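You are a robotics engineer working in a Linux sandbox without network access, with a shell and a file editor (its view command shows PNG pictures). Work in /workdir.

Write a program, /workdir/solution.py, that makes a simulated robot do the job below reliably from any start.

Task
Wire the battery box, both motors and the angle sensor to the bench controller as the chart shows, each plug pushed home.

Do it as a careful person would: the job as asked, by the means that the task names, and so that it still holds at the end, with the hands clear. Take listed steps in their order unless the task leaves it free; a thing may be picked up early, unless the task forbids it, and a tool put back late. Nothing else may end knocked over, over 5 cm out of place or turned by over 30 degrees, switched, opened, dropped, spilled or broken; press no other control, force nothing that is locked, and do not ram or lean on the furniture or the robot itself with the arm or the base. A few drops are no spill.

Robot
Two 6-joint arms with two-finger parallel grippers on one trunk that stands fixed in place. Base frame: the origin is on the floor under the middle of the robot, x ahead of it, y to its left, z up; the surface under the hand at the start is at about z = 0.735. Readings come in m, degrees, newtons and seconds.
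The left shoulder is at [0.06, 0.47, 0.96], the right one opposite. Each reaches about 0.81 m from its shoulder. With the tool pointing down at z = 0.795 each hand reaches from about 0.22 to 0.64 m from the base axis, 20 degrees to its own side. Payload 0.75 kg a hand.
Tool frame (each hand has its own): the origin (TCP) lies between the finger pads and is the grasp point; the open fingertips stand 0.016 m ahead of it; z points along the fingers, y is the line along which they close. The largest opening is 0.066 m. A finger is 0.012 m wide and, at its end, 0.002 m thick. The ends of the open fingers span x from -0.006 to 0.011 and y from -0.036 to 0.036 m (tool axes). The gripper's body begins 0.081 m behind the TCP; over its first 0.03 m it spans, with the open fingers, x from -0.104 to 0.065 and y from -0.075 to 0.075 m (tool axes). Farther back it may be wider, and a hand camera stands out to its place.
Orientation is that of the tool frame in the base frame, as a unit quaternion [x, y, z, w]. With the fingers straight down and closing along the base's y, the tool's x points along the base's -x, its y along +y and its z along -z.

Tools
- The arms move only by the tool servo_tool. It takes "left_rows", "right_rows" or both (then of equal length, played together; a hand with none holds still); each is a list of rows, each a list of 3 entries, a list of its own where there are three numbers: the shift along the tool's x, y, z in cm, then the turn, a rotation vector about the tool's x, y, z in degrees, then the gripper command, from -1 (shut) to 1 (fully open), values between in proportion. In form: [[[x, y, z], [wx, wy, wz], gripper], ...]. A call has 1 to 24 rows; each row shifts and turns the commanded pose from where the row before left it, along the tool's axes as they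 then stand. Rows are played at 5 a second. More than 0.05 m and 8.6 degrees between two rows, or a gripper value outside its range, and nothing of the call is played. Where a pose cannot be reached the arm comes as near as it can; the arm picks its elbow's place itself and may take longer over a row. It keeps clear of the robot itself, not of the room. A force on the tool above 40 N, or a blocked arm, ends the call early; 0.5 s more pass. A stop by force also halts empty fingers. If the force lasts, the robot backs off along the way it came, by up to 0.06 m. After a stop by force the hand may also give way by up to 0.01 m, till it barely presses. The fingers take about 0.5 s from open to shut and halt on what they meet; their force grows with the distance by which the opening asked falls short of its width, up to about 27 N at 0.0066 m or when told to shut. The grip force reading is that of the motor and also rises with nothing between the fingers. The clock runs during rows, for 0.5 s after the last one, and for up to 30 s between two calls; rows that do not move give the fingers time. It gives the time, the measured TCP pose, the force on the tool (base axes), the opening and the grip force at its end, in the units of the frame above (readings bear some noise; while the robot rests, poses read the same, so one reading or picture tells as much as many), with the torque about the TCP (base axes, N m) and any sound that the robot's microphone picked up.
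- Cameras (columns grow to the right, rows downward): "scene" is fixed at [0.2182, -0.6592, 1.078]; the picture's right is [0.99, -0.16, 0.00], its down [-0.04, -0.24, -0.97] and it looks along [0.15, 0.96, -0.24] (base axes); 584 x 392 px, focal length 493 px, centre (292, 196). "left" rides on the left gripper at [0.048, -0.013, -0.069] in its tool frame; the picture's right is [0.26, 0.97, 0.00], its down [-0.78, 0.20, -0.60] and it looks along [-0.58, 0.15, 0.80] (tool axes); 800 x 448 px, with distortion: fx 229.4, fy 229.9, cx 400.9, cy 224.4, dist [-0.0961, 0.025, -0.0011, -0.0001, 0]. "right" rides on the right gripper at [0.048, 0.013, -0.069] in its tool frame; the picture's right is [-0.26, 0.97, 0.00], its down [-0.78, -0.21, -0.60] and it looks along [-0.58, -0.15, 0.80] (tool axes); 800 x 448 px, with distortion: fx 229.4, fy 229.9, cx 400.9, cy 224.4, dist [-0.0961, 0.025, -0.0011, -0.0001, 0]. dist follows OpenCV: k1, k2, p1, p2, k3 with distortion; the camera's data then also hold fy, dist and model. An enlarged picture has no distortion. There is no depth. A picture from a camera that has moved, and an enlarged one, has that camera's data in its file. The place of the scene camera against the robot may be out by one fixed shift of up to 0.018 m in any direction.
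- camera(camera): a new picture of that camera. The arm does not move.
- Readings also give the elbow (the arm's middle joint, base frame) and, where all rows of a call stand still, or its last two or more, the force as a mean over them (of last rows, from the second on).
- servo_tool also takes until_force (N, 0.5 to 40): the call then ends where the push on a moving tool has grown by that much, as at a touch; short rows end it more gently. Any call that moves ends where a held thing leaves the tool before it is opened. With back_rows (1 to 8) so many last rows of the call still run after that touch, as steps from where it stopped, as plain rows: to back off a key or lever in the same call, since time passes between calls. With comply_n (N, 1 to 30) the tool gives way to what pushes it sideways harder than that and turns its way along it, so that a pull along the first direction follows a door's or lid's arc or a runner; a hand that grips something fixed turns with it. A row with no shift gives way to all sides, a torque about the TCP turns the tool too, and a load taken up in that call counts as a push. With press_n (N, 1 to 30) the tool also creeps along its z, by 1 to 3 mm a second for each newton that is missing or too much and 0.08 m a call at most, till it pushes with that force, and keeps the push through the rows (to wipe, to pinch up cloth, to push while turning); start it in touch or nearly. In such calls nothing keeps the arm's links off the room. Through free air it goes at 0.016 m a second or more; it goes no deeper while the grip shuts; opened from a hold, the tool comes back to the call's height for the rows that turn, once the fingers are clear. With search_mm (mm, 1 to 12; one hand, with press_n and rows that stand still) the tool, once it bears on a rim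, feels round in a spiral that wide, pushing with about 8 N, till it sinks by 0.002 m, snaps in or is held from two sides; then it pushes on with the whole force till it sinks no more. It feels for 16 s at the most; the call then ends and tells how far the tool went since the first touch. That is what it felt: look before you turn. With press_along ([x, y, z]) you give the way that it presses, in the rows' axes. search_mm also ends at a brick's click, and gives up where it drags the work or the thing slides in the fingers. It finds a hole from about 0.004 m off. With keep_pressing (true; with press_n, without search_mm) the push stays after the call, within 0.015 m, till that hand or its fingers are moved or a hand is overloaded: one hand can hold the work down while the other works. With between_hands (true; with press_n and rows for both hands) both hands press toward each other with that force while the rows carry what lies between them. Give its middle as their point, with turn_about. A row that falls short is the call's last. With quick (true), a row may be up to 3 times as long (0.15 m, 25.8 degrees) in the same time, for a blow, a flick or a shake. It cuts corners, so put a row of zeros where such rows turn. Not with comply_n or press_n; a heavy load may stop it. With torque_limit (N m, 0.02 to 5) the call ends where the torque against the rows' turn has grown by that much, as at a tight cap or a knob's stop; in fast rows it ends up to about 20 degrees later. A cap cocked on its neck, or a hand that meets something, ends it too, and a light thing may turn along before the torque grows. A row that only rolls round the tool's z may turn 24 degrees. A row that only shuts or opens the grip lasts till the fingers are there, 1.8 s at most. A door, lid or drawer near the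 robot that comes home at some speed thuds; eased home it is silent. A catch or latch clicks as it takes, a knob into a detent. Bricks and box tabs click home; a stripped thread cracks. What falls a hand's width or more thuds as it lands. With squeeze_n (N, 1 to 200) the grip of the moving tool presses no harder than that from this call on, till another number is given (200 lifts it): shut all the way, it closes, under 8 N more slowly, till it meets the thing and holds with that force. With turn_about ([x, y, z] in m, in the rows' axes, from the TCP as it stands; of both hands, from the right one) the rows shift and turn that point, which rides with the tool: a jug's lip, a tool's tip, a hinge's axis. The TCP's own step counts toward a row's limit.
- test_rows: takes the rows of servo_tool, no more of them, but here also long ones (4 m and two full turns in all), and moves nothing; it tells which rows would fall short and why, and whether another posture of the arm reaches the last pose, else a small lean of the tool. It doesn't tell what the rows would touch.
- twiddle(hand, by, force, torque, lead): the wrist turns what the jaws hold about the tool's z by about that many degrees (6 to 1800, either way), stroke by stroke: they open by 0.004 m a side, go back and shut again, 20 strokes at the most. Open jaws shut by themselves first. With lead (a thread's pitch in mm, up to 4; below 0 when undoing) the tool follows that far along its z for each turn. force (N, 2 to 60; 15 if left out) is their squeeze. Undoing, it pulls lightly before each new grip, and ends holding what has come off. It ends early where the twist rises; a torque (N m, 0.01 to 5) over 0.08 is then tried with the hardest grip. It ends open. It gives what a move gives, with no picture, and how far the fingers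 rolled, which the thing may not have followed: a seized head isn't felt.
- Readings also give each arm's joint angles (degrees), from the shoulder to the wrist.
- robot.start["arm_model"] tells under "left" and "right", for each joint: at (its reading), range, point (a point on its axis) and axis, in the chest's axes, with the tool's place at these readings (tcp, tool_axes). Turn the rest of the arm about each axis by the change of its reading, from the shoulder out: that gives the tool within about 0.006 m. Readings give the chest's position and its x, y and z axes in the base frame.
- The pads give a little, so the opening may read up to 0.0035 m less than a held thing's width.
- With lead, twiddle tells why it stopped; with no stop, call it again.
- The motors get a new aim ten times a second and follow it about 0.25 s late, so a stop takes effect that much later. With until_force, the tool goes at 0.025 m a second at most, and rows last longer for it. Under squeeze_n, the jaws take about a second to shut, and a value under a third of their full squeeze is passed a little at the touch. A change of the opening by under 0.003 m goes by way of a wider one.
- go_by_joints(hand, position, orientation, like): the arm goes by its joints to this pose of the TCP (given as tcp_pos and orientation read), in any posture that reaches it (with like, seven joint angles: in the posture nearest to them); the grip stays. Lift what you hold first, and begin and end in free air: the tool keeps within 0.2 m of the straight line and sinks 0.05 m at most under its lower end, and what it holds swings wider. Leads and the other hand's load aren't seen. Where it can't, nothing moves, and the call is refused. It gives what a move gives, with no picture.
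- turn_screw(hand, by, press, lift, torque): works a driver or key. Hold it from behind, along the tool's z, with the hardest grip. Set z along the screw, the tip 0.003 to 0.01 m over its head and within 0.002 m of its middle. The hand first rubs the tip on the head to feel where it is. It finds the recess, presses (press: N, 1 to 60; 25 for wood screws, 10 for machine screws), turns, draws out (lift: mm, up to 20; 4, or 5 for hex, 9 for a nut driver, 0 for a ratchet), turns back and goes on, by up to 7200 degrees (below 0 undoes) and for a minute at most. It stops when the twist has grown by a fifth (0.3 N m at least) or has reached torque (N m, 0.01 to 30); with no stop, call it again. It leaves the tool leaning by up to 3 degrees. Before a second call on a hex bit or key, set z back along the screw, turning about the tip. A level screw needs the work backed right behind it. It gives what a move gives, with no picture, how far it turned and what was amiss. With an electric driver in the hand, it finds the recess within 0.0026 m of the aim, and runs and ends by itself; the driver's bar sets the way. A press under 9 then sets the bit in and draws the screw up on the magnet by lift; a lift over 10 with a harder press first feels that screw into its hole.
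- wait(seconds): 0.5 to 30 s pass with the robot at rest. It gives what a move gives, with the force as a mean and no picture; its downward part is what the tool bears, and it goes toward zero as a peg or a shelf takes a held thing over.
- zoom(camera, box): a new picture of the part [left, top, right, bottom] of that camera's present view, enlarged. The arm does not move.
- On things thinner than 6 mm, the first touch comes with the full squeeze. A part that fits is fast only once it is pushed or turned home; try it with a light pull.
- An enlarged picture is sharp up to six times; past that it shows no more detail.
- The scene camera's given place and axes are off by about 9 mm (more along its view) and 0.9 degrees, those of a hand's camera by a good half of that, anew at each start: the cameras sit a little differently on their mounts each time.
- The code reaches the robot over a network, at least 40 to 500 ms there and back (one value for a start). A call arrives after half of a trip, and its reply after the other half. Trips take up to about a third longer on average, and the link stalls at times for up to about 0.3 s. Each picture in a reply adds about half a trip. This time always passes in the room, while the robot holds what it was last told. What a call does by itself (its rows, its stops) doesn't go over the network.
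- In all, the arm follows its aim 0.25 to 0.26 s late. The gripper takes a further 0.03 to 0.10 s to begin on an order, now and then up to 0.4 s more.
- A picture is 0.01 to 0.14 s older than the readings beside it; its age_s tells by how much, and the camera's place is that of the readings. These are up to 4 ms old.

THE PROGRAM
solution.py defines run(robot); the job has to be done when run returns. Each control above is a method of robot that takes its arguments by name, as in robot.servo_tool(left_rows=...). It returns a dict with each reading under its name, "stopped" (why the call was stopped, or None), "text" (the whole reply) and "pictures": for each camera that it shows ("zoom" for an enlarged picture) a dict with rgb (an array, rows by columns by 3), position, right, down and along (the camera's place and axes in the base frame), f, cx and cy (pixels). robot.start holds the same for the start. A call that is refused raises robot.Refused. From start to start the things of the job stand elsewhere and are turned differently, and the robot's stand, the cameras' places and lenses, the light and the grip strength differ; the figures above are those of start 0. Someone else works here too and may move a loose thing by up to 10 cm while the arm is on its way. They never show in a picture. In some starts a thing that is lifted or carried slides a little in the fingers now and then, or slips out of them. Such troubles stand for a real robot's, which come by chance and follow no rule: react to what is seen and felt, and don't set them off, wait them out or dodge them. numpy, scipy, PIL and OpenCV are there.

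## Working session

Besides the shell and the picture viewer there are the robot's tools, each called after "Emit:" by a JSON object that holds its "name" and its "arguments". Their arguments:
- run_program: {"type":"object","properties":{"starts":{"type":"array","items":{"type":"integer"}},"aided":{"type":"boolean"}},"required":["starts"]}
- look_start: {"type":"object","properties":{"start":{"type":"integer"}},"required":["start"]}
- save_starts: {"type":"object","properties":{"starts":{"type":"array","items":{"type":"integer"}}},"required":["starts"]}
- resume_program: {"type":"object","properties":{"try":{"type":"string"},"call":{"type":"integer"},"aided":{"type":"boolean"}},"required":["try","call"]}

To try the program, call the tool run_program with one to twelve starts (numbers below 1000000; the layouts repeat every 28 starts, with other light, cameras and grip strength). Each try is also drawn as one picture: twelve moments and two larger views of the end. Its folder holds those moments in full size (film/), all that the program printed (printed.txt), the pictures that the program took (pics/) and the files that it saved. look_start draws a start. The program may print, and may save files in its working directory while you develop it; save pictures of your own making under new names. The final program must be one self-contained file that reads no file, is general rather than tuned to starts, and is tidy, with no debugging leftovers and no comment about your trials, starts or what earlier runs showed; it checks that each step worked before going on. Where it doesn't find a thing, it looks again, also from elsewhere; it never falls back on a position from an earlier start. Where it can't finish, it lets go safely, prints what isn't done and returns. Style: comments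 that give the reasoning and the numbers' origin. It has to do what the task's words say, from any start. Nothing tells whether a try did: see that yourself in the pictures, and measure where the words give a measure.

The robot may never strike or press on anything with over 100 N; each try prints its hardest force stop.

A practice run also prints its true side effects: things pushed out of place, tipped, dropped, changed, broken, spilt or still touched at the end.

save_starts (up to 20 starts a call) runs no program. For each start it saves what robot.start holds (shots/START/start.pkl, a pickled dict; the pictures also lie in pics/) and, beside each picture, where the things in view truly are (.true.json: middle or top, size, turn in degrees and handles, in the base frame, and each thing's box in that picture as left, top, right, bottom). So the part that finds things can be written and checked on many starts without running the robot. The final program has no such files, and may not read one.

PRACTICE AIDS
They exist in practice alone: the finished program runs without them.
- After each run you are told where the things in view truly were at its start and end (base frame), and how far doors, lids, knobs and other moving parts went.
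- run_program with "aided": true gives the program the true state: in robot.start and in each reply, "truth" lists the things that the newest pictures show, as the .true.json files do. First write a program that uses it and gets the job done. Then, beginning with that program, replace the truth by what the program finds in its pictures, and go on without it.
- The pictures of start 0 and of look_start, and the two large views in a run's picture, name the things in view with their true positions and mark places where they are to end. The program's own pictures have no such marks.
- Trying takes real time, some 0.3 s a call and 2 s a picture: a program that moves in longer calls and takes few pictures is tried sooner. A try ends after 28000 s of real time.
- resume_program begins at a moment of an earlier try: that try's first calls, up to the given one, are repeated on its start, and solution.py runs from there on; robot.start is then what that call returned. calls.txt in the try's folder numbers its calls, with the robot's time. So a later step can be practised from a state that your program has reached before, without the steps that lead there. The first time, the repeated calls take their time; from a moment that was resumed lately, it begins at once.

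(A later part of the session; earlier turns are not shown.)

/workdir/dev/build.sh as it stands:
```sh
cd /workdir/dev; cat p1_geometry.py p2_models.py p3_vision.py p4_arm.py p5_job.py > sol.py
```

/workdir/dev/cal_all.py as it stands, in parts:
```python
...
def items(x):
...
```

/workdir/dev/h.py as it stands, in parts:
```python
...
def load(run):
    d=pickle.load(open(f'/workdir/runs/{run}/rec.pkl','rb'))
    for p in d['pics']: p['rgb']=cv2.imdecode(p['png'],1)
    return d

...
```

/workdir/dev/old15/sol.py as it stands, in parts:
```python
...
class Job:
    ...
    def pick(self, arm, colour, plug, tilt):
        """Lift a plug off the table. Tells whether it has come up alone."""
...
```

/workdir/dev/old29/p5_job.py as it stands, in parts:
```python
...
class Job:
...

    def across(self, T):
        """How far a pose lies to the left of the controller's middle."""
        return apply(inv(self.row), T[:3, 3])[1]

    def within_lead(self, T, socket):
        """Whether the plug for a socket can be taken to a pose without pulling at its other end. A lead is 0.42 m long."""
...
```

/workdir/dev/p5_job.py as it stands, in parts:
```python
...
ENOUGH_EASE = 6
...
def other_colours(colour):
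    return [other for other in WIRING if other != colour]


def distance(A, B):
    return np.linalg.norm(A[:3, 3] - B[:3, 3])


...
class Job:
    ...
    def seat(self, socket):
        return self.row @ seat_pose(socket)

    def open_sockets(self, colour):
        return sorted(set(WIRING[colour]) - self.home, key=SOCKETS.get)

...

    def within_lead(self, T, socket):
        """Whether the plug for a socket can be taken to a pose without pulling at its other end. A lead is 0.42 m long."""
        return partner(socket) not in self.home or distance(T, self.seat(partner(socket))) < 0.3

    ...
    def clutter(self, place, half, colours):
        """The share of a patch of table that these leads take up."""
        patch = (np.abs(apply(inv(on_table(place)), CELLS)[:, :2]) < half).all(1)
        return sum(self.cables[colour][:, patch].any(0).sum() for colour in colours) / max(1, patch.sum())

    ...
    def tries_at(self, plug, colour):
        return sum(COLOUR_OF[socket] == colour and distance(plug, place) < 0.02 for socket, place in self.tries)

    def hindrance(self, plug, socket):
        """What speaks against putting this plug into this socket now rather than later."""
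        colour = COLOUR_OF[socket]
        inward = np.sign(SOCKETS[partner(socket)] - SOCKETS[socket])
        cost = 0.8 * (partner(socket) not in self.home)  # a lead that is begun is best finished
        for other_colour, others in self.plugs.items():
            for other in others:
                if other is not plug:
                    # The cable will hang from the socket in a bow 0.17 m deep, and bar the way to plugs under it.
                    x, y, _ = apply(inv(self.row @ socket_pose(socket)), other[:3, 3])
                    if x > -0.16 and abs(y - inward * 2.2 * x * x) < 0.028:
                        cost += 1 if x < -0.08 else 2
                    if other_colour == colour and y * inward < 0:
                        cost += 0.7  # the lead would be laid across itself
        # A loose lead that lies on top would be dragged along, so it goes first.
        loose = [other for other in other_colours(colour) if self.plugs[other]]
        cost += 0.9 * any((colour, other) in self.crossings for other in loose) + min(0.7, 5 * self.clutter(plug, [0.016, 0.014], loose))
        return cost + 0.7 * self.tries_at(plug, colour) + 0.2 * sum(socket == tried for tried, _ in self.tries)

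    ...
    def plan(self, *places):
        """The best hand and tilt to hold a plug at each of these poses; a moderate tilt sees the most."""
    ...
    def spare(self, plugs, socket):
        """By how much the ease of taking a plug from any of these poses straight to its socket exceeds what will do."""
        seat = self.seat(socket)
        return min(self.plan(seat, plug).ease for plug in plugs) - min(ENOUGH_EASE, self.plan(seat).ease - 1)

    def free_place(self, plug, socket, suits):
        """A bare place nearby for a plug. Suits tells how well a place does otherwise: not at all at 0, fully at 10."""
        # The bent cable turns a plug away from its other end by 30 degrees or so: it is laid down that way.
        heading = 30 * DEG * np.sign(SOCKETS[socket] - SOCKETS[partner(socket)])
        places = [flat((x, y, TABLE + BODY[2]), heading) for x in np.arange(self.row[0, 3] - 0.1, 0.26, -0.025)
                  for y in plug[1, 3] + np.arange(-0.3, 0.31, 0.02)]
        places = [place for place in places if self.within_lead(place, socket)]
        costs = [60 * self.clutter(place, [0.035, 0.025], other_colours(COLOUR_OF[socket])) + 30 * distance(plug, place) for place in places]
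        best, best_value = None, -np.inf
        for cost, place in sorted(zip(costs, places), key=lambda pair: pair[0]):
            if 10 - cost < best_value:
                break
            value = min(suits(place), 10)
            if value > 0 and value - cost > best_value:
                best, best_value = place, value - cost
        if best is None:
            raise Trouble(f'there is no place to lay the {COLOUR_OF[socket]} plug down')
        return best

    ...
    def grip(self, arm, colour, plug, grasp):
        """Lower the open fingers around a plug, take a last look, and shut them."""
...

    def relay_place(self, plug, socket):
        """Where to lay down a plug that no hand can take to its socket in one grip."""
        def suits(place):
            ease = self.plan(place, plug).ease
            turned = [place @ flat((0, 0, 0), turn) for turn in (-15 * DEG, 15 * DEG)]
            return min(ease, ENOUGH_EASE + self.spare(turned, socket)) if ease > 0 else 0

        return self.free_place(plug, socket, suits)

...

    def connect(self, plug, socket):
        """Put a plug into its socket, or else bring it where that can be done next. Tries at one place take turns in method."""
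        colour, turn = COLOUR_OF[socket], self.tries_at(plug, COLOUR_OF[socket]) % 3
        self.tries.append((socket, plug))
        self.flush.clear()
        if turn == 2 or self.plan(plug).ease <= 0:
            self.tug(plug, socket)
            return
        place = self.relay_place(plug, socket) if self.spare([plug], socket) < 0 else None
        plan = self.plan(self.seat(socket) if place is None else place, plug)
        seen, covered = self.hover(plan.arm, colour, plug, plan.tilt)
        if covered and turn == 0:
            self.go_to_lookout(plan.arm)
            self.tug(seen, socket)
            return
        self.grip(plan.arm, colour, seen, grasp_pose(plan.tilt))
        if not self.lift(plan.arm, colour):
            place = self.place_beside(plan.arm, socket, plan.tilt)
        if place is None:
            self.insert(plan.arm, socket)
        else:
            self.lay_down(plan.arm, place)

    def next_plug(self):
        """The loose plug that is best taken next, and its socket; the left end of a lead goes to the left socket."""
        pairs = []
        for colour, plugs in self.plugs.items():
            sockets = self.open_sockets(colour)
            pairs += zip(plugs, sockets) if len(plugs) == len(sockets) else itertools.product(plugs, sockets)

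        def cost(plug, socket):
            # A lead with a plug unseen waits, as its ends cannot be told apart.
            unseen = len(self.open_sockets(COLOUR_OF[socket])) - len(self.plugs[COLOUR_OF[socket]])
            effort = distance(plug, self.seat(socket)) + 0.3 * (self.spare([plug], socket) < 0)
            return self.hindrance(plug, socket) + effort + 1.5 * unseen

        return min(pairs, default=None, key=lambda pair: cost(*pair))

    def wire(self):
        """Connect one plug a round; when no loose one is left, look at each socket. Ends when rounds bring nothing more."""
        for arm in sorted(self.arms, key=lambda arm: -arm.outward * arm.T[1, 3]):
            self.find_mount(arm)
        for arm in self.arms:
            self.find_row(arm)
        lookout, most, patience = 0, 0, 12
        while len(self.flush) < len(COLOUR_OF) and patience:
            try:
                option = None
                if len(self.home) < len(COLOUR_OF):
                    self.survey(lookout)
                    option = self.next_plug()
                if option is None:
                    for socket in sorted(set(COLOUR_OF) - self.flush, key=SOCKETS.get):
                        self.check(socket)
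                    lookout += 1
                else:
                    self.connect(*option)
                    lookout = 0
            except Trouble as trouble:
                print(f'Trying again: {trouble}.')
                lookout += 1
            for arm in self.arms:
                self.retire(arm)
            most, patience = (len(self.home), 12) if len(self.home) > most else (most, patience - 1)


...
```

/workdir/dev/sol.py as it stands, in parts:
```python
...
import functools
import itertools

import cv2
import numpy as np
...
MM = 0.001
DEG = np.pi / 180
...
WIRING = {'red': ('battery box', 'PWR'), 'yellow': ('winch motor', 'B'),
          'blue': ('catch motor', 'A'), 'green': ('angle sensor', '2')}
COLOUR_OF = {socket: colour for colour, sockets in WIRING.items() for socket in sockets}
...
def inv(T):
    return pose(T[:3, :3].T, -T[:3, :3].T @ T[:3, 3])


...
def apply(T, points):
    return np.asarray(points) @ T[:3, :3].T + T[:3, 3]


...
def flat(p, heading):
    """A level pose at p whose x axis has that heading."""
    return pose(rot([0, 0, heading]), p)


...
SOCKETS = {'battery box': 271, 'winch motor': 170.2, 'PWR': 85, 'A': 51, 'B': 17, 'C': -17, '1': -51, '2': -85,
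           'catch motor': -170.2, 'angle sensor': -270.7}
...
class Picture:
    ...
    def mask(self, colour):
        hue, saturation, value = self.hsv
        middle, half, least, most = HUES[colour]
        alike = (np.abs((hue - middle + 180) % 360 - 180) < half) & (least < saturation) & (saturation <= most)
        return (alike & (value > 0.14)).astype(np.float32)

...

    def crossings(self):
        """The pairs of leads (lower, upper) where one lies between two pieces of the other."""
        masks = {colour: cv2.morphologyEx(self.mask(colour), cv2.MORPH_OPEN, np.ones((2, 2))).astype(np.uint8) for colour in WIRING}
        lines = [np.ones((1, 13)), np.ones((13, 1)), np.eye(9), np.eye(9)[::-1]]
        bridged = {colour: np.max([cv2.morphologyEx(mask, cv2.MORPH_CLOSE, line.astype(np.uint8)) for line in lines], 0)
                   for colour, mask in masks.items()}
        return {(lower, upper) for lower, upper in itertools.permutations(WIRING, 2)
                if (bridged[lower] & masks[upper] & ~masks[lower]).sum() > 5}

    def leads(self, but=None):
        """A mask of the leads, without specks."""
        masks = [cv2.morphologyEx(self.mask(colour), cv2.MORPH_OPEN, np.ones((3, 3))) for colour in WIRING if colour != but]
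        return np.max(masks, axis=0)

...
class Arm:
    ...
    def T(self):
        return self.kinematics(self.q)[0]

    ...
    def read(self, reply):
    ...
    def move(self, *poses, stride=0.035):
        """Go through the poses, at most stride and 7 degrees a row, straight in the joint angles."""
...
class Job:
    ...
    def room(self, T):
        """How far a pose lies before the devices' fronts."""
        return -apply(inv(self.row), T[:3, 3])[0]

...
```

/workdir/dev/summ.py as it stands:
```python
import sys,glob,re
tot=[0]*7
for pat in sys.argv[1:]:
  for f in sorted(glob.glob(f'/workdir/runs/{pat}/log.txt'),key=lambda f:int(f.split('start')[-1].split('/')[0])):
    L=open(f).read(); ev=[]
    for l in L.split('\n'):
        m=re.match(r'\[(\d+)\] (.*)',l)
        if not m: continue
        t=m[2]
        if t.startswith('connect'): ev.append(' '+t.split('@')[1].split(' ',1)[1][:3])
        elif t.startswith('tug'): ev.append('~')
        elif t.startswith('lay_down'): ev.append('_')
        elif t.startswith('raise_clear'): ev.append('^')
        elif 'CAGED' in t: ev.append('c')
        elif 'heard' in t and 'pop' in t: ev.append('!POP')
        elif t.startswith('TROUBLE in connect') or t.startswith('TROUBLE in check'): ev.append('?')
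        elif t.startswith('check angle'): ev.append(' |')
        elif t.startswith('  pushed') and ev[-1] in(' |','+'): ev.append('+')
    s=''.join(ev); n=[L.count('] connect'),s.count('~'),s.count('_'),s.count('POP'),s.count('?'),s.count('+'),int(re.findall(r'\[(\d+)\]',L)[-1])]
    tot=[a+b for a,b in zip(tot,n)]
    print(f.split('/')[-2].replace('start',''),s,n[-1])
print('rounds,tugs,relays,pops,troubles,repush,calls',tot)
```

```bash
cd /workdir/dev; python - <<'E'
import re
s=open('p3_vision.py').read()
old=re.search(r'    def crossings\(self\):.*?(?=\n    def leads)',s,re.S)[0]
new='''    def crossings(self):
        """The pairs of leads (lower, upper) where one lies between two pieces of the other."""
        masks, pairs = {}, set()
        for colour in WIRING:
            _, labels, sizes, _ = cv2.connectedComponentsWithStats(cv2.morphologyEx(self.mask(colour), cv2.MORPH_OPEN, np.ones((2, 2))).astype(np.uint8))
            masks[colour] = ((sizes[labels, cv2.CC_STAT_AREA] > 60) & (labels > 0)).astype(np.uint8)
        for lower, upper in itertools.permutations(WIRING, 2):
            bridge = cv2.dilate(masks[upper], np.ones((9, 9))) & cv2.dilate(masks[lower], np.ones((41, 41)))
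            apart, joined = (len(np.unique(cv2.connectedComponents(masks[lower] | more)[1][masks[lower] > 0])) for more in (0, bridge))
            if joined < apart:
                pairs.add((lower, upper))
        return pairs
'''
open('p3_vision.py','w').write(s.replace(old,new))
s=open('p1_geometry.py').read().replace("import itertools\n","import itertools\nimport typing\n")
open('p1_geometry.py','w').write(s)
E
cat > p5_order.py <<'E'
# ---------------------------------------------------------------- the order of work

SPAN = 260  # mm along the row; a plug that is taken farther than that from its other end drags that along


def partner(socket):
    return next(other for other in WIRING[COLOUR_OF[socket]] if other != socket)


def outward(socket):
    """1 for the left one of a lead's sockets, -1 for the right one."""
    return 1 if SOCKETS[socket] > SOCKETS[partner(socket)] else -1


class Leads(typing.NamedTuple):
    """The leads in outline, to think moves through. A plug that is carried across a lead which its own cable passes
    under winds the two together, and may pull that lead out. At times a plug has to be laid aside to avoid this."""
    ends: tuple  # each socket, with how far its plug lies before the devices (0 if home) and to the left, in mm
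    under: frozenset  # pairs of leads, the first of which passes under the second

    def moves(self, aside):
        """Each loose plug to its socket and, if allowed, to the places where the fingers would have room."""
        ends = dict(self.ends)
        for socket in (socket for socket, (depth, _) in self.ends if depth):
            yield socket, (0, SOCKETS[socket])
            for goal in range(-250, 251, 25) if aside else ():
                if 65 < (goal - ends[partner(socket)][1]) * outward(socket) < SPAN and all(abs(goal - y) > 40 for _, y in ends.values()):
                    yield socket, (100, goal)

    def after(self, socket, goal):
        """The trouble that a move makes, where laying a plug aside counts as 1, and the leads as they then lie."""
        ends, under, colour = dict(self.ends), set(self.under), COLOUR_OF[socket]
        (depth, start), (trail_depth, trail) = ends[socket], ends[partner(socket)]
        dragged = min(max(trail, goal[1] - SPAN), goal[1] + SPAN) if trail_depth else trail
        trouble = (goal[0] > 0) * (1 + abs(goal[1] - start) / 1000) + 0.5 * (abs(goal[1] - trail) < 65)
        for other, (other_depth, y) in self.ends:
            lead = COLOUR_OF[other]
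            plugged = sum(ends[end][0] == 0 for end in WIRING[lead])
            # A cable hangs from its socket in a bow 170 mm deep, and is high enough to get between the fingers for half of that.
            if other_depth == 0 and depth < 160 and abs(start - y + outward(other) * 0.0022 * depth ** 2) < 30:
                trouble += 1.4 if depth < 80 else 0.8
            trouble += 0.02 * (plugged == 1) + 0.08 * ((colour, lead) in self.under)
            if other != socket and (y - start) * (y - goal[1]) < 0:
                if lead == colour:
                    trouble += 1.5  # the lead would get a curl
                elif (colour, lead) in self.under and plugged:
                    trouble += 2 + 0.5 * plugged
                else:
                    trouble += 0.9 * ((colour, lead) in self.under)  # a loose lead is only thrown off
                    under = under - {(colour, lead)} | {(lead, colour)}
            if lead != colour and other_depth and dragged != trail and min(trail, dragged) - 25 < y < max(trail, dragged) + 25:
                trouble += 0.4  # the trailing plug would run into a loose one
        ends[socket], ends[partner(socket)] = goal, (trail_depth, dragged)
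        right, left = ({lead: pick(ends[end][1] for end in WIRING[lead]) for lead in WIRING} for pick in (min, max))
        under = {(a, b) for a, b in under if colour not in (a, b) or max(right[a], right[b]) < min(left[a], left[b]) + 30}
        return trouble, Leads(tuple(ends.items()), frozenset(under))

    def trouble(self, move, aside=True):
        """The trouble of a move and of the best way on from it, with at most one plug laid aside. What comes later counts less."""
        trouble, then = self.after(*move)
        return trouble + 0.97 * then.least_trouble(aside and not move[1][0])

    @functools.lru_cache(100000)
    def least_trouble(self, aside):
        return min((self.trouble(move, aside) for move in self.moves(aside)), default=0)


E
cat > order2.py <<'E'
import pickle,time,typing,functools,sys
from sol import *
exec(open('p5_order.py').read())
L=pickle.load(open('lay.pkl','rb')); C={c[0]:c for c in WIRING}
X={0:'yb by',1:'yg',3:'rb',5:'rb gy',6:'yb yg',9:'yb',10:'br',11:'yb',13:'yg gy',14:'rb',16:'gy',20:'yb',22:'yg',24:'yb',25:'yb by',26:'br'}
for n in sorted(L):
    rx,ry,d,cr=L[n]; ends={}
    for c,ps in d.items():
        for (x,y,a),s in zip(ps,sorted(WIRING[c],key=SOCKETS.get)): ends[s]=(-x,y)
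    s=Leads(tuple(ends.items()),frozenset((C[k[0]],C[k[1]]) for k in X.get(n,'').split())); out=[]; t=time.time(); tot=0
    while any(e[1][0] for e in s.ends) and len(out)<14:
        m=min(s.moves(True),key=s.trouble); c,s=s.after(*m); tot+=c
        out.append(m[0][:3]+(f'>{m[1][1]}' if m[1][0] else '')+(f'({c:.1f})' if c>.3 else ''))
    print(n,ry,X.get(n,''),':',' '.join(out),f'| {tot:.1f} {time.time()-t:.1f}s')
E
python order2.py
```

```text
0 115 yb by : ang cat A 2 win B(1.0) PWR bat | 1.8 0.7s
1 9 yg : win(0.6) cat>-25(1.3) B(1.1) ang 2 cat A PWR bat | 3.4 0.9s
2 10  : win cat>-25(1.3) B 2 ang cat A PWR bat | 1.7 0.9s
3 67 rb : PWR cat A>-50(1.2) bat win A B ang 2 | 2.0 0.7s
4 17  : win B 2 ang cat A PWR bat | 0.5 1.0s
5 12 rb gy : PWR bat cat>0(1.0) win(0.4) B ang 2 cat A | 2.2 0.6s
6 18 yb yg : PWR bat win(2.0) A B ang cat 2 | 3.0 1.1s
7 21  : win cat>-25(1.3) B 2 ang cat A PWR bat | 1.7 1.1s
8 15  : win B ang 2 cat A PWR bat | 0.5 1.3s
9 16 yb : A>175(1.1) win B ang 2 cat A PWR bat | 1.5 1.6s
10 65 br : win cat>0(1.4) B ang 2 cat(0.7) A(0.4) PWR bat | 2.9 0.9s
11 65 yb : cat win A B PWR bat 2 ang | 0.6 0.8s
12 69  : win cat>-25(1.3) B 2 ang cat A PWR bat | 1.7 1.1s
13 71 yg gy : win cat>0(1.2) B ang 2 cat A PWR bat | 1.9 0.7s
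14 70 rb : cat>0(1.0) win B 2 ang cat(0.6) A PWR bat | 2.2 0.9s
15 71  : cat A>-100(1.2) win(0.6) A B PWR bat 2 ang | 2.2 1.1s
16 10 gy : cat>0(1.0) win(0.4) B ang 2 cat A PWR bat | 1.9 1.1s
17 4  : A>150(1.0) win B 2 ang cat A PWR bat | 1.5 1.3s
18 6  : 2 ang cat(0.4) B(0.7) A win PWR bat | 1.5 1.0s
19 15  : win cat>0(1.3) B 2 ang cat A PWR bat | 1.7 0.9s
20 8 yb : 2 ang cat(0.4) A win B PWR bat | 0.9 0.9s
22 -38 yg : ang win cat>0(1.3) B 2 cat A PWR bat | 1.9 0.8s
23 -81  : win cat>0(1.3) B ang 2 cat A PWR bat | 1.7 1.0s
24 -91 yb : 2 ang cat(0.4) A win B PWR bat | 0.9 0.7s
25 19 yb by : PWR bat win(1.1) A B cat 2 ang | 1.6 1.3s
26 -91 br : win cat>0(1.4) B ang 2 cat A PWR bat | 1.9 2.1s
27 17  : win(0.4) cat>-25(1.2) B ang 2 cat A PWR bat | 2.1 0.9s
```

```bash
cd /workdir/dev; git mv 2>/dev/null; mv p5_job.py p6_job.py; cat > build.sh <<'E'
cd /workdir/dev; cat p1_geometry.py p2_models.py p3_vision.py p4_arm.py p5_order.py p6_job.py > sol.py
E
python - <<'E'
import re
s=open('p5_order.py').read()
s=s.replace('''            # A cable hangs from its socket in a bow 170 mm deep, and is high enough to get between the fingers for half of that.
            if other_depth == 0 and depth < 160 and abs(start - y + outward(other) * 0.0022 * depth ** 2) < 30:
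                trouble += 1.4 if depth < 80 else 0.8
''','')
s=s.replace('''        for other, (other_depth, y) in self.ends:
            lead''','''        # A cable hangs from its socket in a bow 170 mm deep, and is high enough to get between the fingers for half of that.
        nearest = min((abs(start - y + outward(end) * 0.0022 * depth ** 2) for end, (out, y) in self.ends if not out), default=45)
        trouble += (1.4 if depth < 80 else 0.8 if depth < 160 else 0) * min(1, max(0, 45 - nearest) / 20)
        for other, (other_depth, y) in self.ends:
            lead''')
s=s.replace("if colour not in (a, b) or max(","if goal[0] or colour not in (a, b) or max(")
open('p5_order.py','w').write(s)

s=open('p6_job.py').read()
def body(s,name):
    m=re.search(r'    def '+name+r'\(.*?(?=\n    def |\n    # ----|\n\n\ndef )',s,re.S); return m[0]
s=re.sub(r'def partner\(socket\):.*?\n\n\n','',s,flags=re.S)
s=s.replace(body(s,'hindrance')+'\n','')
s=s.replace('''    def within_lead(''','''    def across(self, T):
        """How far a pose lies to the left of the controller's middle."""
        return apply(inv(self.row), T[:3, 3])[1]

    def within_lead(''')
s=s.replace("heading = 30 * DEG * np.sign(SOCKETS[socket] - SOCKETS[partner(socket)])","heading = 30 * DEG * outward(socket)")
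s=s.replace("np.arange(self.row[0, 3] - 0.1, 0.26, -0.025)","np.arange(self.row[0, 3] - 0.075, 0.26, -0.025)")
s=s.replace(body(s,'relay_place'),'''    def relay_place(self, plug, socket, aside):
        """Where to lay down a plug that is to go aside to that place along the row, or else that no hand can take
        to its socket in one grip."""
        above = [upper for lower, upper in self.crossings if lower == COLOUR_OF[socket]]

        def suits(place):
            if aside is not None and abs(self.across(place) - aside) > 0.011:
                return 0
            ease = self.plan(place, plug).ease
            if ease <= 0:
                return 0
            onward = ENOUGH_EASE + self.spare([place @ flat((0, 0, 0), turn) for turn in (-15 * DEG, 15 * DEG)], socket)
            if aside is None:
                return min(ease, onward)
            x, y, _ = place[:3, 3] - plug[:3, 3]
            way = flat((place[:3, 3] + plug[:3, 3]) / 2, np.arctan2(y, x))
            return np.clip(min(ease, max(4, onward)), 1, 10) / (1 + 20 * self.clutter(way, [np.hypot(x, y) / 2, 0.004], above))

        return self.free_place(plug, socket, suits)
''')
s=s.replace("def connect(self, plug, socket):","def connect(self, plug, socket, aside):")
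s=s.replace("place = self.relay_place(plug, socket) if self.spare([plug], socket) < 0 else None","place = self.relay_place(plug, socket, aside) if aside is not None or self.spare([plug], socket) < 0 else None")
s=s.replace(body(s,'next_plug'),'''    def next_move(self):
        """The plug that is best taken next, its socket, and its place along the row if it is only to be laid aside."""
        plugs = {}
        for colour, seen in self.plugs.items():
            # The left end of a lead goes to the left socket; a single plug goes to the nearer one.
            sockets = self.open_sockets(colour)
            plugs.update(zip(sorted(sockets, key=lambda socket: distance(seen[0], self.seat(socket))) if len(seen) == 1 else sockets, seen))
        ends = {socket: (0 if socket in self.home else 200, SOCKETS[socket]) for socket in COLOUR_OF}
        ends.update({socket: (max(1, self.room(plug) / MM), self.across(plug) / MM) for socket, plug in plugs.items()})
        leads = Leads(tuple(ends.items()), frozenset(self.crossings))

        @functools.cache
        def hindrance(socket):
            # A lead with a plug unseen waits, as its ends cannot be told apart; so does a plug that has given trouble.
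            colour, plug = COLOUR_OF[socket], plugs[socket]
            unseen = len(self.open_sockets(colour)) - len(self.plugs[colour])
            return (min(0.7, 5 * self.clutter(plug, [0.016, 0.014], other_colours(colour))) + 0.1 * (self.spare([plug], socket) < 0)
                    + min(0.9, 0.9 * unseen + 0.4 * self.tries_at(plug, colour)))

        def cost(move):
            socket, (depth, _) = move
            return leads.trouble(move) + hindrance(socket) + (0.6 if depth else 0.02) * sum(socket == tried for tried, _ in self.tries)

        move = min((move for move in leads.moves(True) if move[0] in plugs), key=cost, default=None)
        if move is None:
            return None
        socket, (depth, y) = move
        return plugs[socket], socket, y * MM if depth else None
''')
s=s.replace("option = self.next_plug()","option = self.next_move()")
open('p6_job.py','w').write(s)
s=open('summ.py').read()
s=s.replace("ev.append(' '+t.split('@')[1].split(' ',1)[1][:3])","w=t.split('@')[1].split(' '); ev.append(' '+w[1][:3]+('>%d'%(1000*float(w[-1])) if '.' in w[-1] else ''))")
open('summ.py','w').write(s)
E
sed -i '/^exec(open/d' order2.py; sh build.sh; python order2.py
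```

```text
0 115 yb by : ang cat A 2 win B(1.0) PWR bat | 1.8 0.9s
1 9 yg : win(0.6) cat>-25(1.3) B(1.1) ang 2 cat A PWR bat | 3.4 1.0s
2 10  : win cat>-25(1.3) B 2 ang cat A PWR bat | 1.7 1.2s
3 67 rb : PWR bat cat A>-50(1.3) win A B(0.3) ang 2 | 2.5 0.9s
4 17  : win B 2 ang cat(0.8) A PWR bat | 1.1 1.2s
5 12 rb gy : PWR bat win(0.4) cat>-25(1.3) B ang 2 cat A(0.8) | 3.1 0.9s
6 18 yb yg : PWR bat win(2.0) A B ang cat 2 | 3.0 1.1s
7 21  : win cat>-25(1.3) B 2 ang cat A PWR bat | 1.7 1.4s
8 15  : win B ang 2 cat(0.6) A PWR bat | 1.0 1.3s
9 16 yb : A(0.5) win B ang 2 cat(1.0) PWR bat | 1.8 1.3s
10 65 br : win cat>-25(1.4) B ang 2 cat(0.7) A(0.4) PWR bat | 2.9 0.8s
11 65 yb : cat win A B PWR bat 2 ang | 0.6 0.9s
12 69  : win cat>-25(1.3) B 2 ang cat A PWR bat | 1.7 1.0s
13 71 yg gy : win cat>-25(1.3) B ang 2 cat A PWR bat | 1.9 0.9s
14 70 rb : win cat>-25(1.3) B 2 ang cat(0.6) A bat PWR(0.4) | 2.7 0.8s
15 71  : cat A>-100(1.2) win(0.6) A B PWR bat 2 ang | 2.2 1.1s
16 10 gy : win(0.4) cat>-25(1.3) B ang 2 cat A(0.5) PWR bat | 2.5 0.8s
17 4  : win B 2 ang cat(0.4) A(1.0) bat PWR | 1.7 0.8s
18 6  : 2 ang A>200(1.1) win cat B A PWR bat | 1.5 1.0s
19 15  : cat A>-50(1.2) win A B PWR bat 2 ang | 1.7 1.1s
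20 8 yb : 2 ang cat(0.4) A win(0.5) B PWR bat | 1.2 1.2s
22 -38 yg : ang win cat>-25(1.3) B 2 cat A PWR bat | 1.9 1.2s
23 -81  : win cat>-25(1.3) B ang 2 cat A bat PWR | 2.0 1.3s
24 -91 yb : 2 ang cat(0.4) A win B PWR bat | 0.9 0.8s
25 19 yb by : PWR bat win(1.1) A B cat 2 ang | 1.6 1.2s
26 -91 br : win cat>-25(1.4) B ang 2 cat(0.3) A PWR bat | 2.1 1.2s
27 17  : win(0.4) cat>-25(1.2) B ang 2 cat A PWR bat | 2.1 0.9s
```

Emit:
{"name": "run_program", "arguments": {"starts": [1,2,34,35,37,12,13,14,15,19,23,26], "aided": true}}

```text
start 1: the program ran to its end; ended at 827 s after 468 calls; force stops 0; side effects: none; picture: runs/031_start1/film.png
truly, at the start (base frame, m): red lead middle [0.351, 0.349, 0.738]; red plug middle [0.466, 0.35, 0.742], turned -116.0 degrees; red plug middle [0.42, 0.257, 0.742], turned -116.0 degrees; yellow lead middle [0.347, -0.068, 0.74]; yellow plug middle [0.417, -0.01, 0.742], turned -65.0 degrees; yellow plug middle [0.461, -0.104, 0.742], turned -65.0 degrees; blue lead middle [0.347, 0.139, 0.738]; blue plug middle [0.416, 0.046, 0.742], turned -117.0 degrees; blue plug middle [0.464, 0.138, 0.742], turned -117.0 degrees; green lead middle [0.268, -0.093, 0.738]; green plug middle [0.357, -0.167, 0.742], turned -103.0 degrees; green plug middle [0.381, -0.065, 0.742], turned -103.0 degrees; fork post middle [0.404, 0.505, 0.8], turned -90.0 degrees; throwing ball middle [0.404, 0.577, 0.769], turned 90.0 degrees; wiring chart middle [0.748, 0.049, 0.868], turned -84.0 degrees; boom extension middle [0.316, 0.587, 0.744], turned -92.0 degrees
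truly, at the end (base frame, m): red lead middle [0.424, 0.192, 0.749]; red plug middle [0.52, 0.285, 0.765], turned -89.0 degrees; red plug middle [0.519, 0.1, 0.765], turned -90.0 degrees; yellow lead middle [0.433, 0.134, 0.751]; yellow plug middle [0.521, 0.185, 0.765], turned -90.0 degrees; yellow plug middle [0.521, 0.032, 0.766], turned -90.0 degrees; blue lead middle [0.43, -0.044, 0.75]; blue plug middle [0.521, -0.155, 0.765], turned -90.0 degrees; blue plug middle [0.521, 0.067, 0.765], turned -91.0 degrees; green lead middle [0.424, -0.163, 0.748]; green plug middle [0.521, -0.255, 0.765], turned -90.0 degrees; green plug middle [0.521, -0.07, 0.765], turned -90.0 degrees; fork post middle [0.404, 0.505, 0.8], turned -90.0 degrees
All eight plugs are home.

start 2: the program ran to its end; ended at 677 s after 411 calls; force stops 0; side effects: none; picture: runs/031_start2/film.png
truly, at the start (base frame, m): red lead middle [0.246, 0.214, 0.738]; red plug middle [0.317, 0.298, 0.742], turned -66.0 degrees; red plug middle [0.363, 0.207, 0.742], turned -70.0 degrees; yellow lead middle [0.28, -0.038, 0.738]; yellow plug middle [0.392, -0.005, 0.742], turned -100.0 degrees; yellow plug middle [0.373, -0.108, 0.742], turned -100.0 degrees; blue lead middle [0.314, 0.113, 0.738]; blue plug middle [0.411, 0.048, 0.742], turned -96.0 degrees; blue plug middle [0.424, 0.152, 0.742], turned -98.0 degrees; green lead middle [0.301, -0.175, 0.738]; green plug middle [0.36, -0.275, 0.742], turned -123.0 degrees; green plug middle [0.417, -0.188, 0.742], turned -123.0 degrees; fork post middle [0.354, 0.505, 0.8], turned -90.0 degrees
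truly, at the end (base frame, m): red lead middle [0.373, 0.194, 0.751]; red plug middle [0.469, 0.285, 0.766], turned -91.0 degrees; red plug middle [0.469, 0.101, 0.766], turned -91.0 degrees; yellow lead middle [0.372, 0.11, 0.749]; yellow plug middle [0.471, 0.185, 0.765], turned -90.0 degrees; yellow plug middle [0.471, 0.032, 0.765], turned -90.0 degrees; blue lead middle [0.38, -0.044, 0.749]; blue plug middle [0.471, -0.155, 0.765], turned -90.0 degrees; blue plug middle [0.471, 0.067, 0.765], turned -91.0 degrees; green lead middle [0.374, -0.164, 0.748]; green plug middle [0.471, -0.255, 0.765], turned -90.0 degrees; green plug middle [0.471, -0.07, 0.765], turned -89.0 degrees; fork post middle [0.354, 0.505, 0.8], turned -90.0 degrees
Trying again: the fingers shut to 16.0 mm, which is not the width of the red plug.
All eight plugs are home.

start 34: the program ran to its end; ended at 807 s after 478 calls; force stops 0; side effects: none; picture: runs/031_start34/film.png
truly, at the start (base frame, m): red lead middle [0.313, 0.237, 0.738]; red plug middle [0.407, 0.304, 0.742], turned -82.0 degrees; red plug middle [0.422, 0.201, 0.742], turned -82.0 degrees; yellow lead middle [0.331, -0.077, 0.738]; yellow plug middle [0.44, -0.031, 0.742], turned -92.0 degrees; yellow plug middle [0.43, -0.134, 0.742], turned -94.0 degrees; blue lead middle [0.358, -0.021, 0.739]; blue plug middle [0.461, -0.076, 0.742], turned -93.0 degrees; blue plug middle [0.462, 0.027, 0.742], turned -91.0 degrees; green lead middle [0.253, -0.147, 0.738]; green plug middle [0.355, -0.199, 0.742], turned -90.0 degrees; green plug middle [0.36, -0.096, 0.742], turned -89.0 degrees; fork post middle [0.404, 0.505, 0.8], turned -90.0 degrees
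truly, at the end (base frame, m): red lead middle [0.424, 0.192, 0.748]; red plug middle [0.52, 0.285, 0.765], turned -90.0 degrees; red plug middle [0.52, 0.1, 0.765], turned -90.0 degrees; yellow lead middle [0.44, 0.067, 0.753]; yellow plug middle [0.521, 0.184, 0.765], turned -88.0 degrees; yellow plug middle [0.521, 0.032, 0.765], turned -90.0 degrees; blue lead middle [0.439, -0.022, 0.749]; blue plug middle [0.521, -0.155, 0.765], turned -91.0 degrees; blue plug middle [0.521, 0.066, 0.765], turned -92.0 degrees; green lead middle [0.424, -0.162, 0.749]; green plug middle [0.521, -0.255, 0.765], turned -90.0 degrees; green plug middle [0.521, -0.07, 0.765], turned -90.0 degrees; fork post middle [0.404, 0.505, 0.8], turned -90.0 degrees
All eight plugs are home.

start 35: the program ran to its end; ended at 686 s after 457 calls; force stops 0; side effects: none; picture: runs/031_start35/film.png
truly, at the start (base frame, m): red lead middle [0.265, 0.284, 0.738]; red plug middle [0.374, 0.317, 0.742], turned -95.0 degrees; red plug middle [0.36, 0.229, 0.742], turned -94.0 degrees; yellow lead middle [0.283, -0.111, 0.738]; yellow plug middle [0.357, -0.021, 0.742], turned -67.0 degrees; yellow plug middle [0.399, -0.117, 0.742], turned -67.0 degrees; blue lead middle [0.282, 0.15, 0.738]; blue plug middle [0.339, 0.051, 0.742], turned -122.0 degrees; blue plug middle [0.399, 0.136, 0.742], turned -125.0 degrees; green lead middle [0.287, -0.284, 0.738]; green plug middle [0.398, -0.319, 0.742], turned -81.0 degrees; green plug middle [0.381, -0.216, 0.742], turned -81.0 degrees; wiring chart middle [0.727, 0.022, 0.868], turned -101.0 degrees
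truly, at the end (base frame, m): red lead middle [0.374, 0.192, 0.749]; red plug middle [0.469, 0.285, 0.764], turned -90.0 degrees; red plug middle [0.47, 0.1, 0.765], turned -91.0 degrees; yellow lead middle [0.371, 0.108, 0.749]; yellow plug middle [0.471, 0.185, 0.765], turned -90.0 degrees; yellow plug middle [0.471, 0.032, 0.765], turned -90.0 degrees; blue lead middle [0.38, -0.044, 0.751]; blue plug middle [0.471, -0.155, 0.765], turned -91.0 degrees; blue plug middle [0.471, 0.066, 0.765], turned -90.0 degrees; green lead middle [0.374, -0.163, 0.748]; green plug middle [0.471, -0.255, 0.765], turned -90.0 degrees; green plug middle [0.471, -0.07, 0.765], turned -90.0 degrees; fork post middle [0.354, 0.505, 0.8], turned -90.0 degrees
All eight plugs are home.

start 37: the program ran to its end; ended at 793 s after 450 calls; force stops 0; side effects: none; picture: runs/031_start37/film.png
truly, at the start (base frame, m): red lead middle [0.33, 0.32, 0.738]; red plug middle [0.438, 0.359, 0.742], turned -97.0 degrees; red plug middle [0.425, 0.256, 0.742], turned -97.0 degrees; yellow lead middle [0.284, -0.036, 0.738]; yellow plug middle [0.4, -0.036, 0.742], turned -117.0 degrees; yellow plug middle [0.354, -0.129, 0.742], turned -117.0 degrees; blue lead middle [0.26, 0.049, 0.739]; blue plug middle [0.373, 0.022, 0.742], turned -76.0 degrees; blue plug middle [0.35, 0.124, 0.742], turned -77.0 degrees; green lead middle [0.314, -0.184, 0.738]; green plug middle [0.389, -0.272, 0.742], turned -114.0 degrees; green plug middle [0.432, -0.177, 0.742], turned -114.0 degrees; fork post middle [0.354, 0.505, 0.8], turned -90.0 degrees; wiring chart middle [0.707, 0.018, 0.868], turned -96.0 degrees; throwing ball middle [0.354, 0.577, 0.769], turned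 90.0 degrees
truly, at the end (base frame, m): red lead middle [0.374, 0.193, 0.748]; red plug middle [0.469, 0.285, 0.765], turned -91.0 degrees; red plug middle [0.47, 0.1, 0.765], turned -90.0 degrees; yellow lead middle [0.389, 0.07, 0.753]; yellow plug middle [0.471, 0.185, 0.765], turned -90.0 degrees; yellow plug middle [0.471, 0.032, 0.765], turned -90.0 degrees; blue lead middle [0.389, -0.019, 0.753]; blue plug middle [0.471, -0.154, 0.765], turned -91.0 degrees; blue plug middle [0.471, 0.066, 0.765], turned -90.0 degrees; green lead middle [0.374, -0.165, 0.748]; green plug middle [0.472, -0.255, 0.765], turned -90.0 degrees; green plug middle [0.471, -0.07, 0.766], turned -90.0 degrees; fork post middle [0.354, 0.505, 0.8], turned -90.0 degrees
All eight plugs are home.

start 12: the program ran to its end; ended at 758 s after 467 calls; force stops 0; side effects: none; picture: runs/031_start12/film.png
truly, at the start (base frame, m): red lead middle [0.334, 0.389, 0.738]; red plug middle [0.447, 0.411, 0.742], turned -106.0 degrees; red plug middle [0.418, 0.311, 0.742], turned -106.0 degrees; yellow lead middle [0.374, -0.061, 0.738]; yellow plug middle [0.462, 0.015, 0.742], turned -76.0 degrees; yellow plug middle [0.488, -0.085, 0.742], turned -76.0 degrees; blue lead middle [0.36, 0.129, 0.738]; blue plug middle [0.474, 0.108, 0.742], turned -74.0 degrees; blue plug middle [0.446, 0.208, 0.742], turned -74.0 degrees; green lead middle [0.34, -0.182, 0.738]; green plug middle [0.412, -0.273, 0.742], turned -115.0 degrees; green plug middle [0.456, -0.179, 0.742], turned -115.0 degrees
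truly, at the end (base frame, m): red lead middle [0.424, 0.243, 0.751]; red plug middle [0.519, 0.335, 0.766], turned -91.0 degrees; red plug middle [0.519, 0.15, 0.765], turned -90.0 degrees; yellow lead middle [0.421, 0.159, 0.748]; yellow plug middle [0.521, 0.235, 0.765], turned -91.0 degrees; yellow plug middle [0.521, 0.082, 0.765], turned -90.0 degrees; blue lead middle [0.429, 0.004, 0.749]; blue plug middle [0.521, -0.105, 0.765], turned -90.0 degrees; blue plug middle [0.521, 0.116, 0.765], turned -88.0 degrees; green lead middle [0.424, -0.113, 0.748]; green plug middle [0.521, -0.205, 0.765], turned -90.0 degrees; green plug middle [0.521, -0.02, 0.765], turned -90.0 degrees
All eight plugs are home.

start 13: the program ran to its end; ended at 974 s after 638 calls; force stops 0; side effects: none; picture: runs/031_start13/film.png
truly, at the start (base frame, m): red lead middle [0.306, 0.373, 0.738]; red plug middle [0.409, 0.423, 0.742], turned -91.0 degrees; red plug middle [0.407, 0.319, 0.742], turned -91.0 degrees; yellow lead middle [0.295, -0.064, 0.739]; yellow plug middle [0.367, 0.028, 0.742], turned -65.0 degrees; yellow plug middle [0.41, -0.067, 0.742], turned -65.0 degrees; blue lead middle [0.315, 0.143, 0.738]; blue plug middle [0.426, 0.109, 0.742], turned -81.0 degrees; blue plug middle [0.409, 0.211, 0.742], turned -81.0 degrees; green lead middle [0.257, -0.122, 0.738]; green plug middle [0.322, -0.216, 0.742], turned -119.0 degrees; green plug middle [0.375, -0.127, 0.742], turned -116.0 degrees; wiring chart middle [0.732, 0.148, 0.868], turned -97.0 degrees; fork post middle [0.354, 0.555, 0.8], turned -90.0 degrees
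truly, at the end (base frame, m): red lead middle [0.374, 0.244, 0.749]; red plug middle [0.469, 0.336, 0.765], turned -91.0 degrees; red plug middle [0.469, 0.15, 0.765], turned -90.0 degrees; yellow lead middle [0.391, 0.114, 0.756]; yellow plug middle [0.471, 0.235, 0.765], turned -89.0 degrees; yellow plug middle [0.471, 0.081, 0.765], turned -86.0 degrees; blue lead middle [0.38, 0.007, 0.749]; blue plug middle [0.471, -0.105, 0.765], turned -91.0 degrees; blue plug middle [0.471, 0.116, 0.766], turned -90.0 degrees; green lead middle [0.366, -0.078, 0.751]; green plug middle [0.471, -0.204, 0.765], turned -93.0 degrees; green plug middle [0.379, 0.019, 0.756], turned -84.0 degrees
Trying again: the green plug does not lie where it was seen.
Trying again: the green plug does not lie where it was seen.
Trying again: the green cable cannot be got at.
Trying again: the green plug does not lie where it was seen.
Trying again: the green plug does not lie where it was seen.
Trying again: the green cable cannot be got at.
Trying again: the green plug does not lie where it was seen.
Not done: the red plug for socket battery box is in, but was not seen to be home.
Not done: the red plug for socket PWR is in, but was not seen to be home.
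Not done: the yellow plug for socket winch motor is in, but was not seen to be home.
Not done: the yellow plug for socket B is in, but was not seen to be home.
Not done: the blue plug for socket catch motor is in, but was not seen to be home.
Not done: the blue plug for socket A is in, but was not seen to be home.
Not done: the green plug for socket angle sensor is in, but was not seen to be home.
Not done: the green plug for socket 2 is not in.

start 14: the program ran to its end; ended at 520 s after 375 calls; force stops 0; side effects: none; picture: runs/031_start14/film.png
truly, at the start (base frame, m): red lead middle [0.246, 0.19, 0.738]; red plug middle [0.336, 0.261, 0.742], turned -79.0 degrees; red plug middle [0.356, 0.159, 0.742], turned -79.0 degrees; yellow lead middle [0.304, 0.005, 0.738]; yellow plug middle [0.42, 0.015, 0.742], turned -111.0 degrees; yellow plug middle [0.382, -0.082, 0.742], turned -111.0 degrees; blue lead middle [0.319, 0.151, 0.739]; blue plug middle [0.428, 0.112, 0.742], turned -83.0 degrees; blue plug middle [0.415, 0.215, 0.742], turned -83.0 degrees; green lead middle [0.27, -0.173, 0.738]; green plug middle [0.362, -0.244, 0.742], turned -101.0 degrees; green plug middle [0.382, -0.142, 0.742], turned -101.0 degrees; fork post middle [0.354, 0.555, 0.8], turned -90.0 degrees; throwing ball middle [0.354, 0.627, 0.769], turned 90.0 degrees; wiring chart middle [0.71, 0.124, 0.868], turned -88.0 degrees
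truly, at the end (base frame, m): red lead middle [0.374, 0.244, 0.748]; red plug middle [0.47, 0.335, 0.765], turned -91.0 degrees; red plug middle [0.469, 0.15, 0.765], turned -90.0 degrees; yellow lead middle [0.371, 0.158, 0.749]; yellow plug middle [0.471, 0.235, 0.764], turned -90.0 degrees; yellow plug middle [0.471, 0.082, 0.765], turned -91.0 degrees; blue lead middle [0.379, 0.007, 0.751]; blue plug middle [0.471, -0.104, 0.765], turned -92.0 degrees; blue plug middle [0.471, 0.116, 0.765], turned -90.0 degrees; green lead middle [0.374, -0.114, 0.749]; green plug middle [0.471, -0.205, 0.765], turned -89.0 degrees; green plug middle [0.471, -0.02, 0.765], turned -89.0 degrees
All eight plugs are home.

start 15: the program ran to its end; ended at 692 s after 467 calls; force stops 0; side effects: none; picture: runs/031_start15/film.png
truly, at the start (base frame, m): red lead middle [0.244, 0.322, 0.738]; red plug middle [0.349, 0.367, 0.742], turned -94.0 degrees; red plug middle [0.342, 0.263, 0.742], turned -94.0 degrees; yellow lead middle [0.32, 0.006, 0.738]; yellow plug middle [0.434, 0.027, 0.742], turned -106.0 degrees; yellow plug middle [0.405, -0.073, 0.742], turned -106.0 degrees; blue lead middle [0.269, 0.132, 0.738]; blue plug middle [0.385, 0.125, 0.742], turned -67.0 degrees; blue plug middle [0.344, 0.22, 0.742], turned -67.0 degrees; green lead middle [0.323, -0.281, 0.738]; green plug middle [0.44, -0.282, 0.742], turned -64.0 degrees; green plug middle [0.394, -0.189, 0.742], turned -64.0 degrees; fork post middle [0.354, 0.555, 0.8], turned -90.0 degrees; throwing ball middle [0.354, 0.627, 0.769], turned 90.0 degrees; boom extension middle [0.267, 0.637, 0.744], turned -92.0 degrees
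truly, at the end (base frame, m): red lead middle [0.374, 0.242, 0.75]; red plug middle [0.47, 0.335, 0.765], turned -90.0 degrees; red plug middle [0.47, 0.15, 0.765], turned -90.0 degrees; yellow lead middle [0.371, 0.158, 0.75]; yellow plug middle [0.471, 0.235, 0.765], turned -90.0 degrees; yellow plug middle [0.471, 0.082, 0.765], turned -90.0 degrees; blue lead middle [0.38, 0.005, 0.751]; blue plug middle [0.471, -0.105, 0.765], turned -90.0 degrees; blue plug middle [0.471, 0.116, 0.766], turned -89.0 degrees; green lead middle [0.374, -0.112, 0.749]; green plug middle [0.471, -0.205, 0.766], turned -90.0 degrees; green plug middle [0.471, -0.02, 0.765], turned -91.0 degrees
Trying again: the yellow plug has slid too far in the fingers.
All eight plugs are home.

start 19: the program ran to its end; ended at 705 s after 418 calls; force stops 0; side effects: none; picture: runs/031_start19/film.png
truly, at the start (base frame, m): red lead middle [0.383, 0.353, 0.738]; red plug middle [0.497, 0.362, 0.742], turned -112.0 degrees; red plug middle [0.458, 0.266, 0.742], turned -112.0 degrees; yellow lead middle [0.354, -0.047, 0.738]; yellow plug middle [0.458, 0.005, 0.742], turned -90.0 degrees; yellow plug middle [0.458, -0.099, 0.742], turned -90.0 degrees; blue lead middle [0.311, 0.109, 0.738]; blue plug middle [0.415, 0.059, 0.742], turned -89.0 degrees; blue plug middle [0.414, 0.163, 0.742], turned -89.0 degrees; green lead middle [0.286, -0.278, 0.738]; green plug middle [0.4, -0.302, 0.742], turned -75.0 degrees; green plug middle [0.373, -0.201, 0.742], turned -75.0 degrees; fork post middle [0.404, 0.505, 0.8], turned -90.0 degrees
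truly, at the end (base frame, m): red lead middle [0.423, 0.192, 0.751]; red plug middle [0.519, 0.285, 0.765], turned -90.0 degrees; red plug middle [0.52, 0.1, 0.765], turned -90.0 degrees; yellow lead middle [0.421, 0.108, 0.749]; yellow plug middle [0.521, 0.185, 0.765], turned -90.0 degrees; yellow plug middle [0.521, 0.032, 0.765], turned -90.0 degrees; blue lead middle [0.43, -0.044, 0.75]; blue plug middle [0.521, -0.155, 0.765], turned -90.0 degrees; blue plug middle [0.521, 0.066, 0.765], turned -91.0 degrees; green lead middle [0.424, -0.164, 0.747]; green plug middle [0.521, -0.255, 0.765], turned -89.0 degrees; green plug middle [0.521, -0.07, 0.764], turned -89.0 degrees; fork post middle [0.404, 0.505, 0.8], turned -90.0 degrees
All eight plugs are home.

start 23: the program ran to its end; ended at 643 s after 420 calls; force stops 0; side effects: none; picture: runs/031_start23/film.png
truly, at the start (base frame, m): red lead middle [0.382, 0.174, 0.738]; red plug middle [0.483, 0.227, 0.742], turned -89.0 degrees; red plug middle [0.485, 0.123, 0.742], turned -89.0 degrees; yellow lead middle [0.305, -0.147, 0.738]; yellow plug middle [0.418, -0.12, 0.742], turned -103.0 degrees; yellow plug middle [0.394, -0.221, 0.742], turned -103.0 degrees; blue lead middle [0.332, 0.052, 0.738]; blue plug middle [0.426, -0.016, 0.742], turned -99.0 degrees; blue plug middle [0.443, 0.087, 0.742], turned -99.0 degrees; green lead middle [0.253, -0.297, 0.737]; green plug middle [0.339, -0.374, 0.742], turned -105.0 degrees; green plug middle [0.367, -0.274, 0.742], turned -105.0 degrees; fork post middle [0.404, 0.405, 0.8], turned -90.0 degrees; throwing ball middle [0.404, 0.477, 0.769], turned 90.0 degrees
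truly, at the end (base frame, m): red lead middle [0.423, 0.092, 0.751]; red plug middle [0.519, 0.185, 0.766], turned -90.0 degrees; red plug middle [0.52, 0.0, 0.765], turned -90.0 degrees; yellow lead middle [0.421, 0.005, 0.748]; yellow plug middle [0.521, 0.085, 0.765], turned -89.0 degrees; yellow plug middle [0.521, -0.068, 0.764], turned -90.0 degrees; blue lead middle [0.43, -0.146, 0.749]; blue plug middle [0.521, -0.255, 0.765], turned -89.0 degrees; blue plug middle [0.521, -0.034, 0.765], turned -90.0 degrees; green lead middle [0.424, -0.264, 0.748]; green plug middle [0.521, -0.355, 0.765], turned -89.0 degrees; green plug middle [0.521, -0.17, 0.765], turned -89.0 degrees; fork post middle [0.404, 0.405, 0.8], turned -90.0 degrees
All eight plugs are home.

start 26: the program ran to its end; ended at 621 s after 427 calls; force stops 0; side effects: none; picture: runs/031_start26/film.png
truly, at the start (base frame, m): red lead middle [0.247, 0.129, 0.739]; red plug middle [0.312, 0.223, 0.742], turned -61.0 degrees; red plug middle [0.359, 0.133, 0.742], turned -60.0 degrees; yellow lead middle [0.323, -0.169, 0.738]; yellow plug middle [0.415, -0.097, 0.742], turned -79.0 degrees; yellow plug middle [0.435, -0.199, 0.742], turned -79.0 degrees; blue lead middle [0.296, 0.026, 0.738]; blue plug middle [0.399, -0.026, 0.742], turned -89.0 degrees; blue plug middle [0.401, 0.078, 0.742], turned -91.0 degrees; green lead middle [0.308, -0.307, 0.738]; green plug middle [0.399, -0.38, 0.742], turned -102.0 degrees; green plug middle [0.421, -0.278, 0.742], turned -102.0 degrees; fork post middle [0.354, 0.405, 0.8], turned -90.0 degrees; wiring chart middle [0.711, -0.074, 0.868], turned -91.0 degrees
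truly, at the end (base frame, m): red lead middle [0.374, 0.093, 0.751]; red plug middle [0.469, 0.185, 0.766], turned -90.0 degrees; red plug middle [0.469, 0.0, 0.766], turned -90.0 degrees; yellow lead middle [0.371, 0.006, 0.749]; yellow plug middle [0.471, 0.085, 0.765], turned -89.0 degrees; yellow plug middle [0.471, -0.068, 0.765], turned -90.0 degrees; blue lead middle [0.38, -0.145, 0.75]; blue plug middle [0.471, -0.255, 0.765], turned -91.0 degrees; blue plug middle [0.471, -0.034, 0.765], turned -90.0 degrees; green lead middle [0.374, -0.263, 0.749]; green plug middle [0.471, -0.355, 0.766], turned -90.0 degrees; green plug middle [0.471, -0.17, 0.765], turned -90.0 degrees; fork post middle [0.354, 0.405, 0.8], turned -90.0 degrees; throwing ball middle [0.354, 0.477, 0.769], turned 90.0 degrees; boom extension middle [0.266, 0.487, 0.744], turned -92.0 degrees
All eight plugs are home.
```

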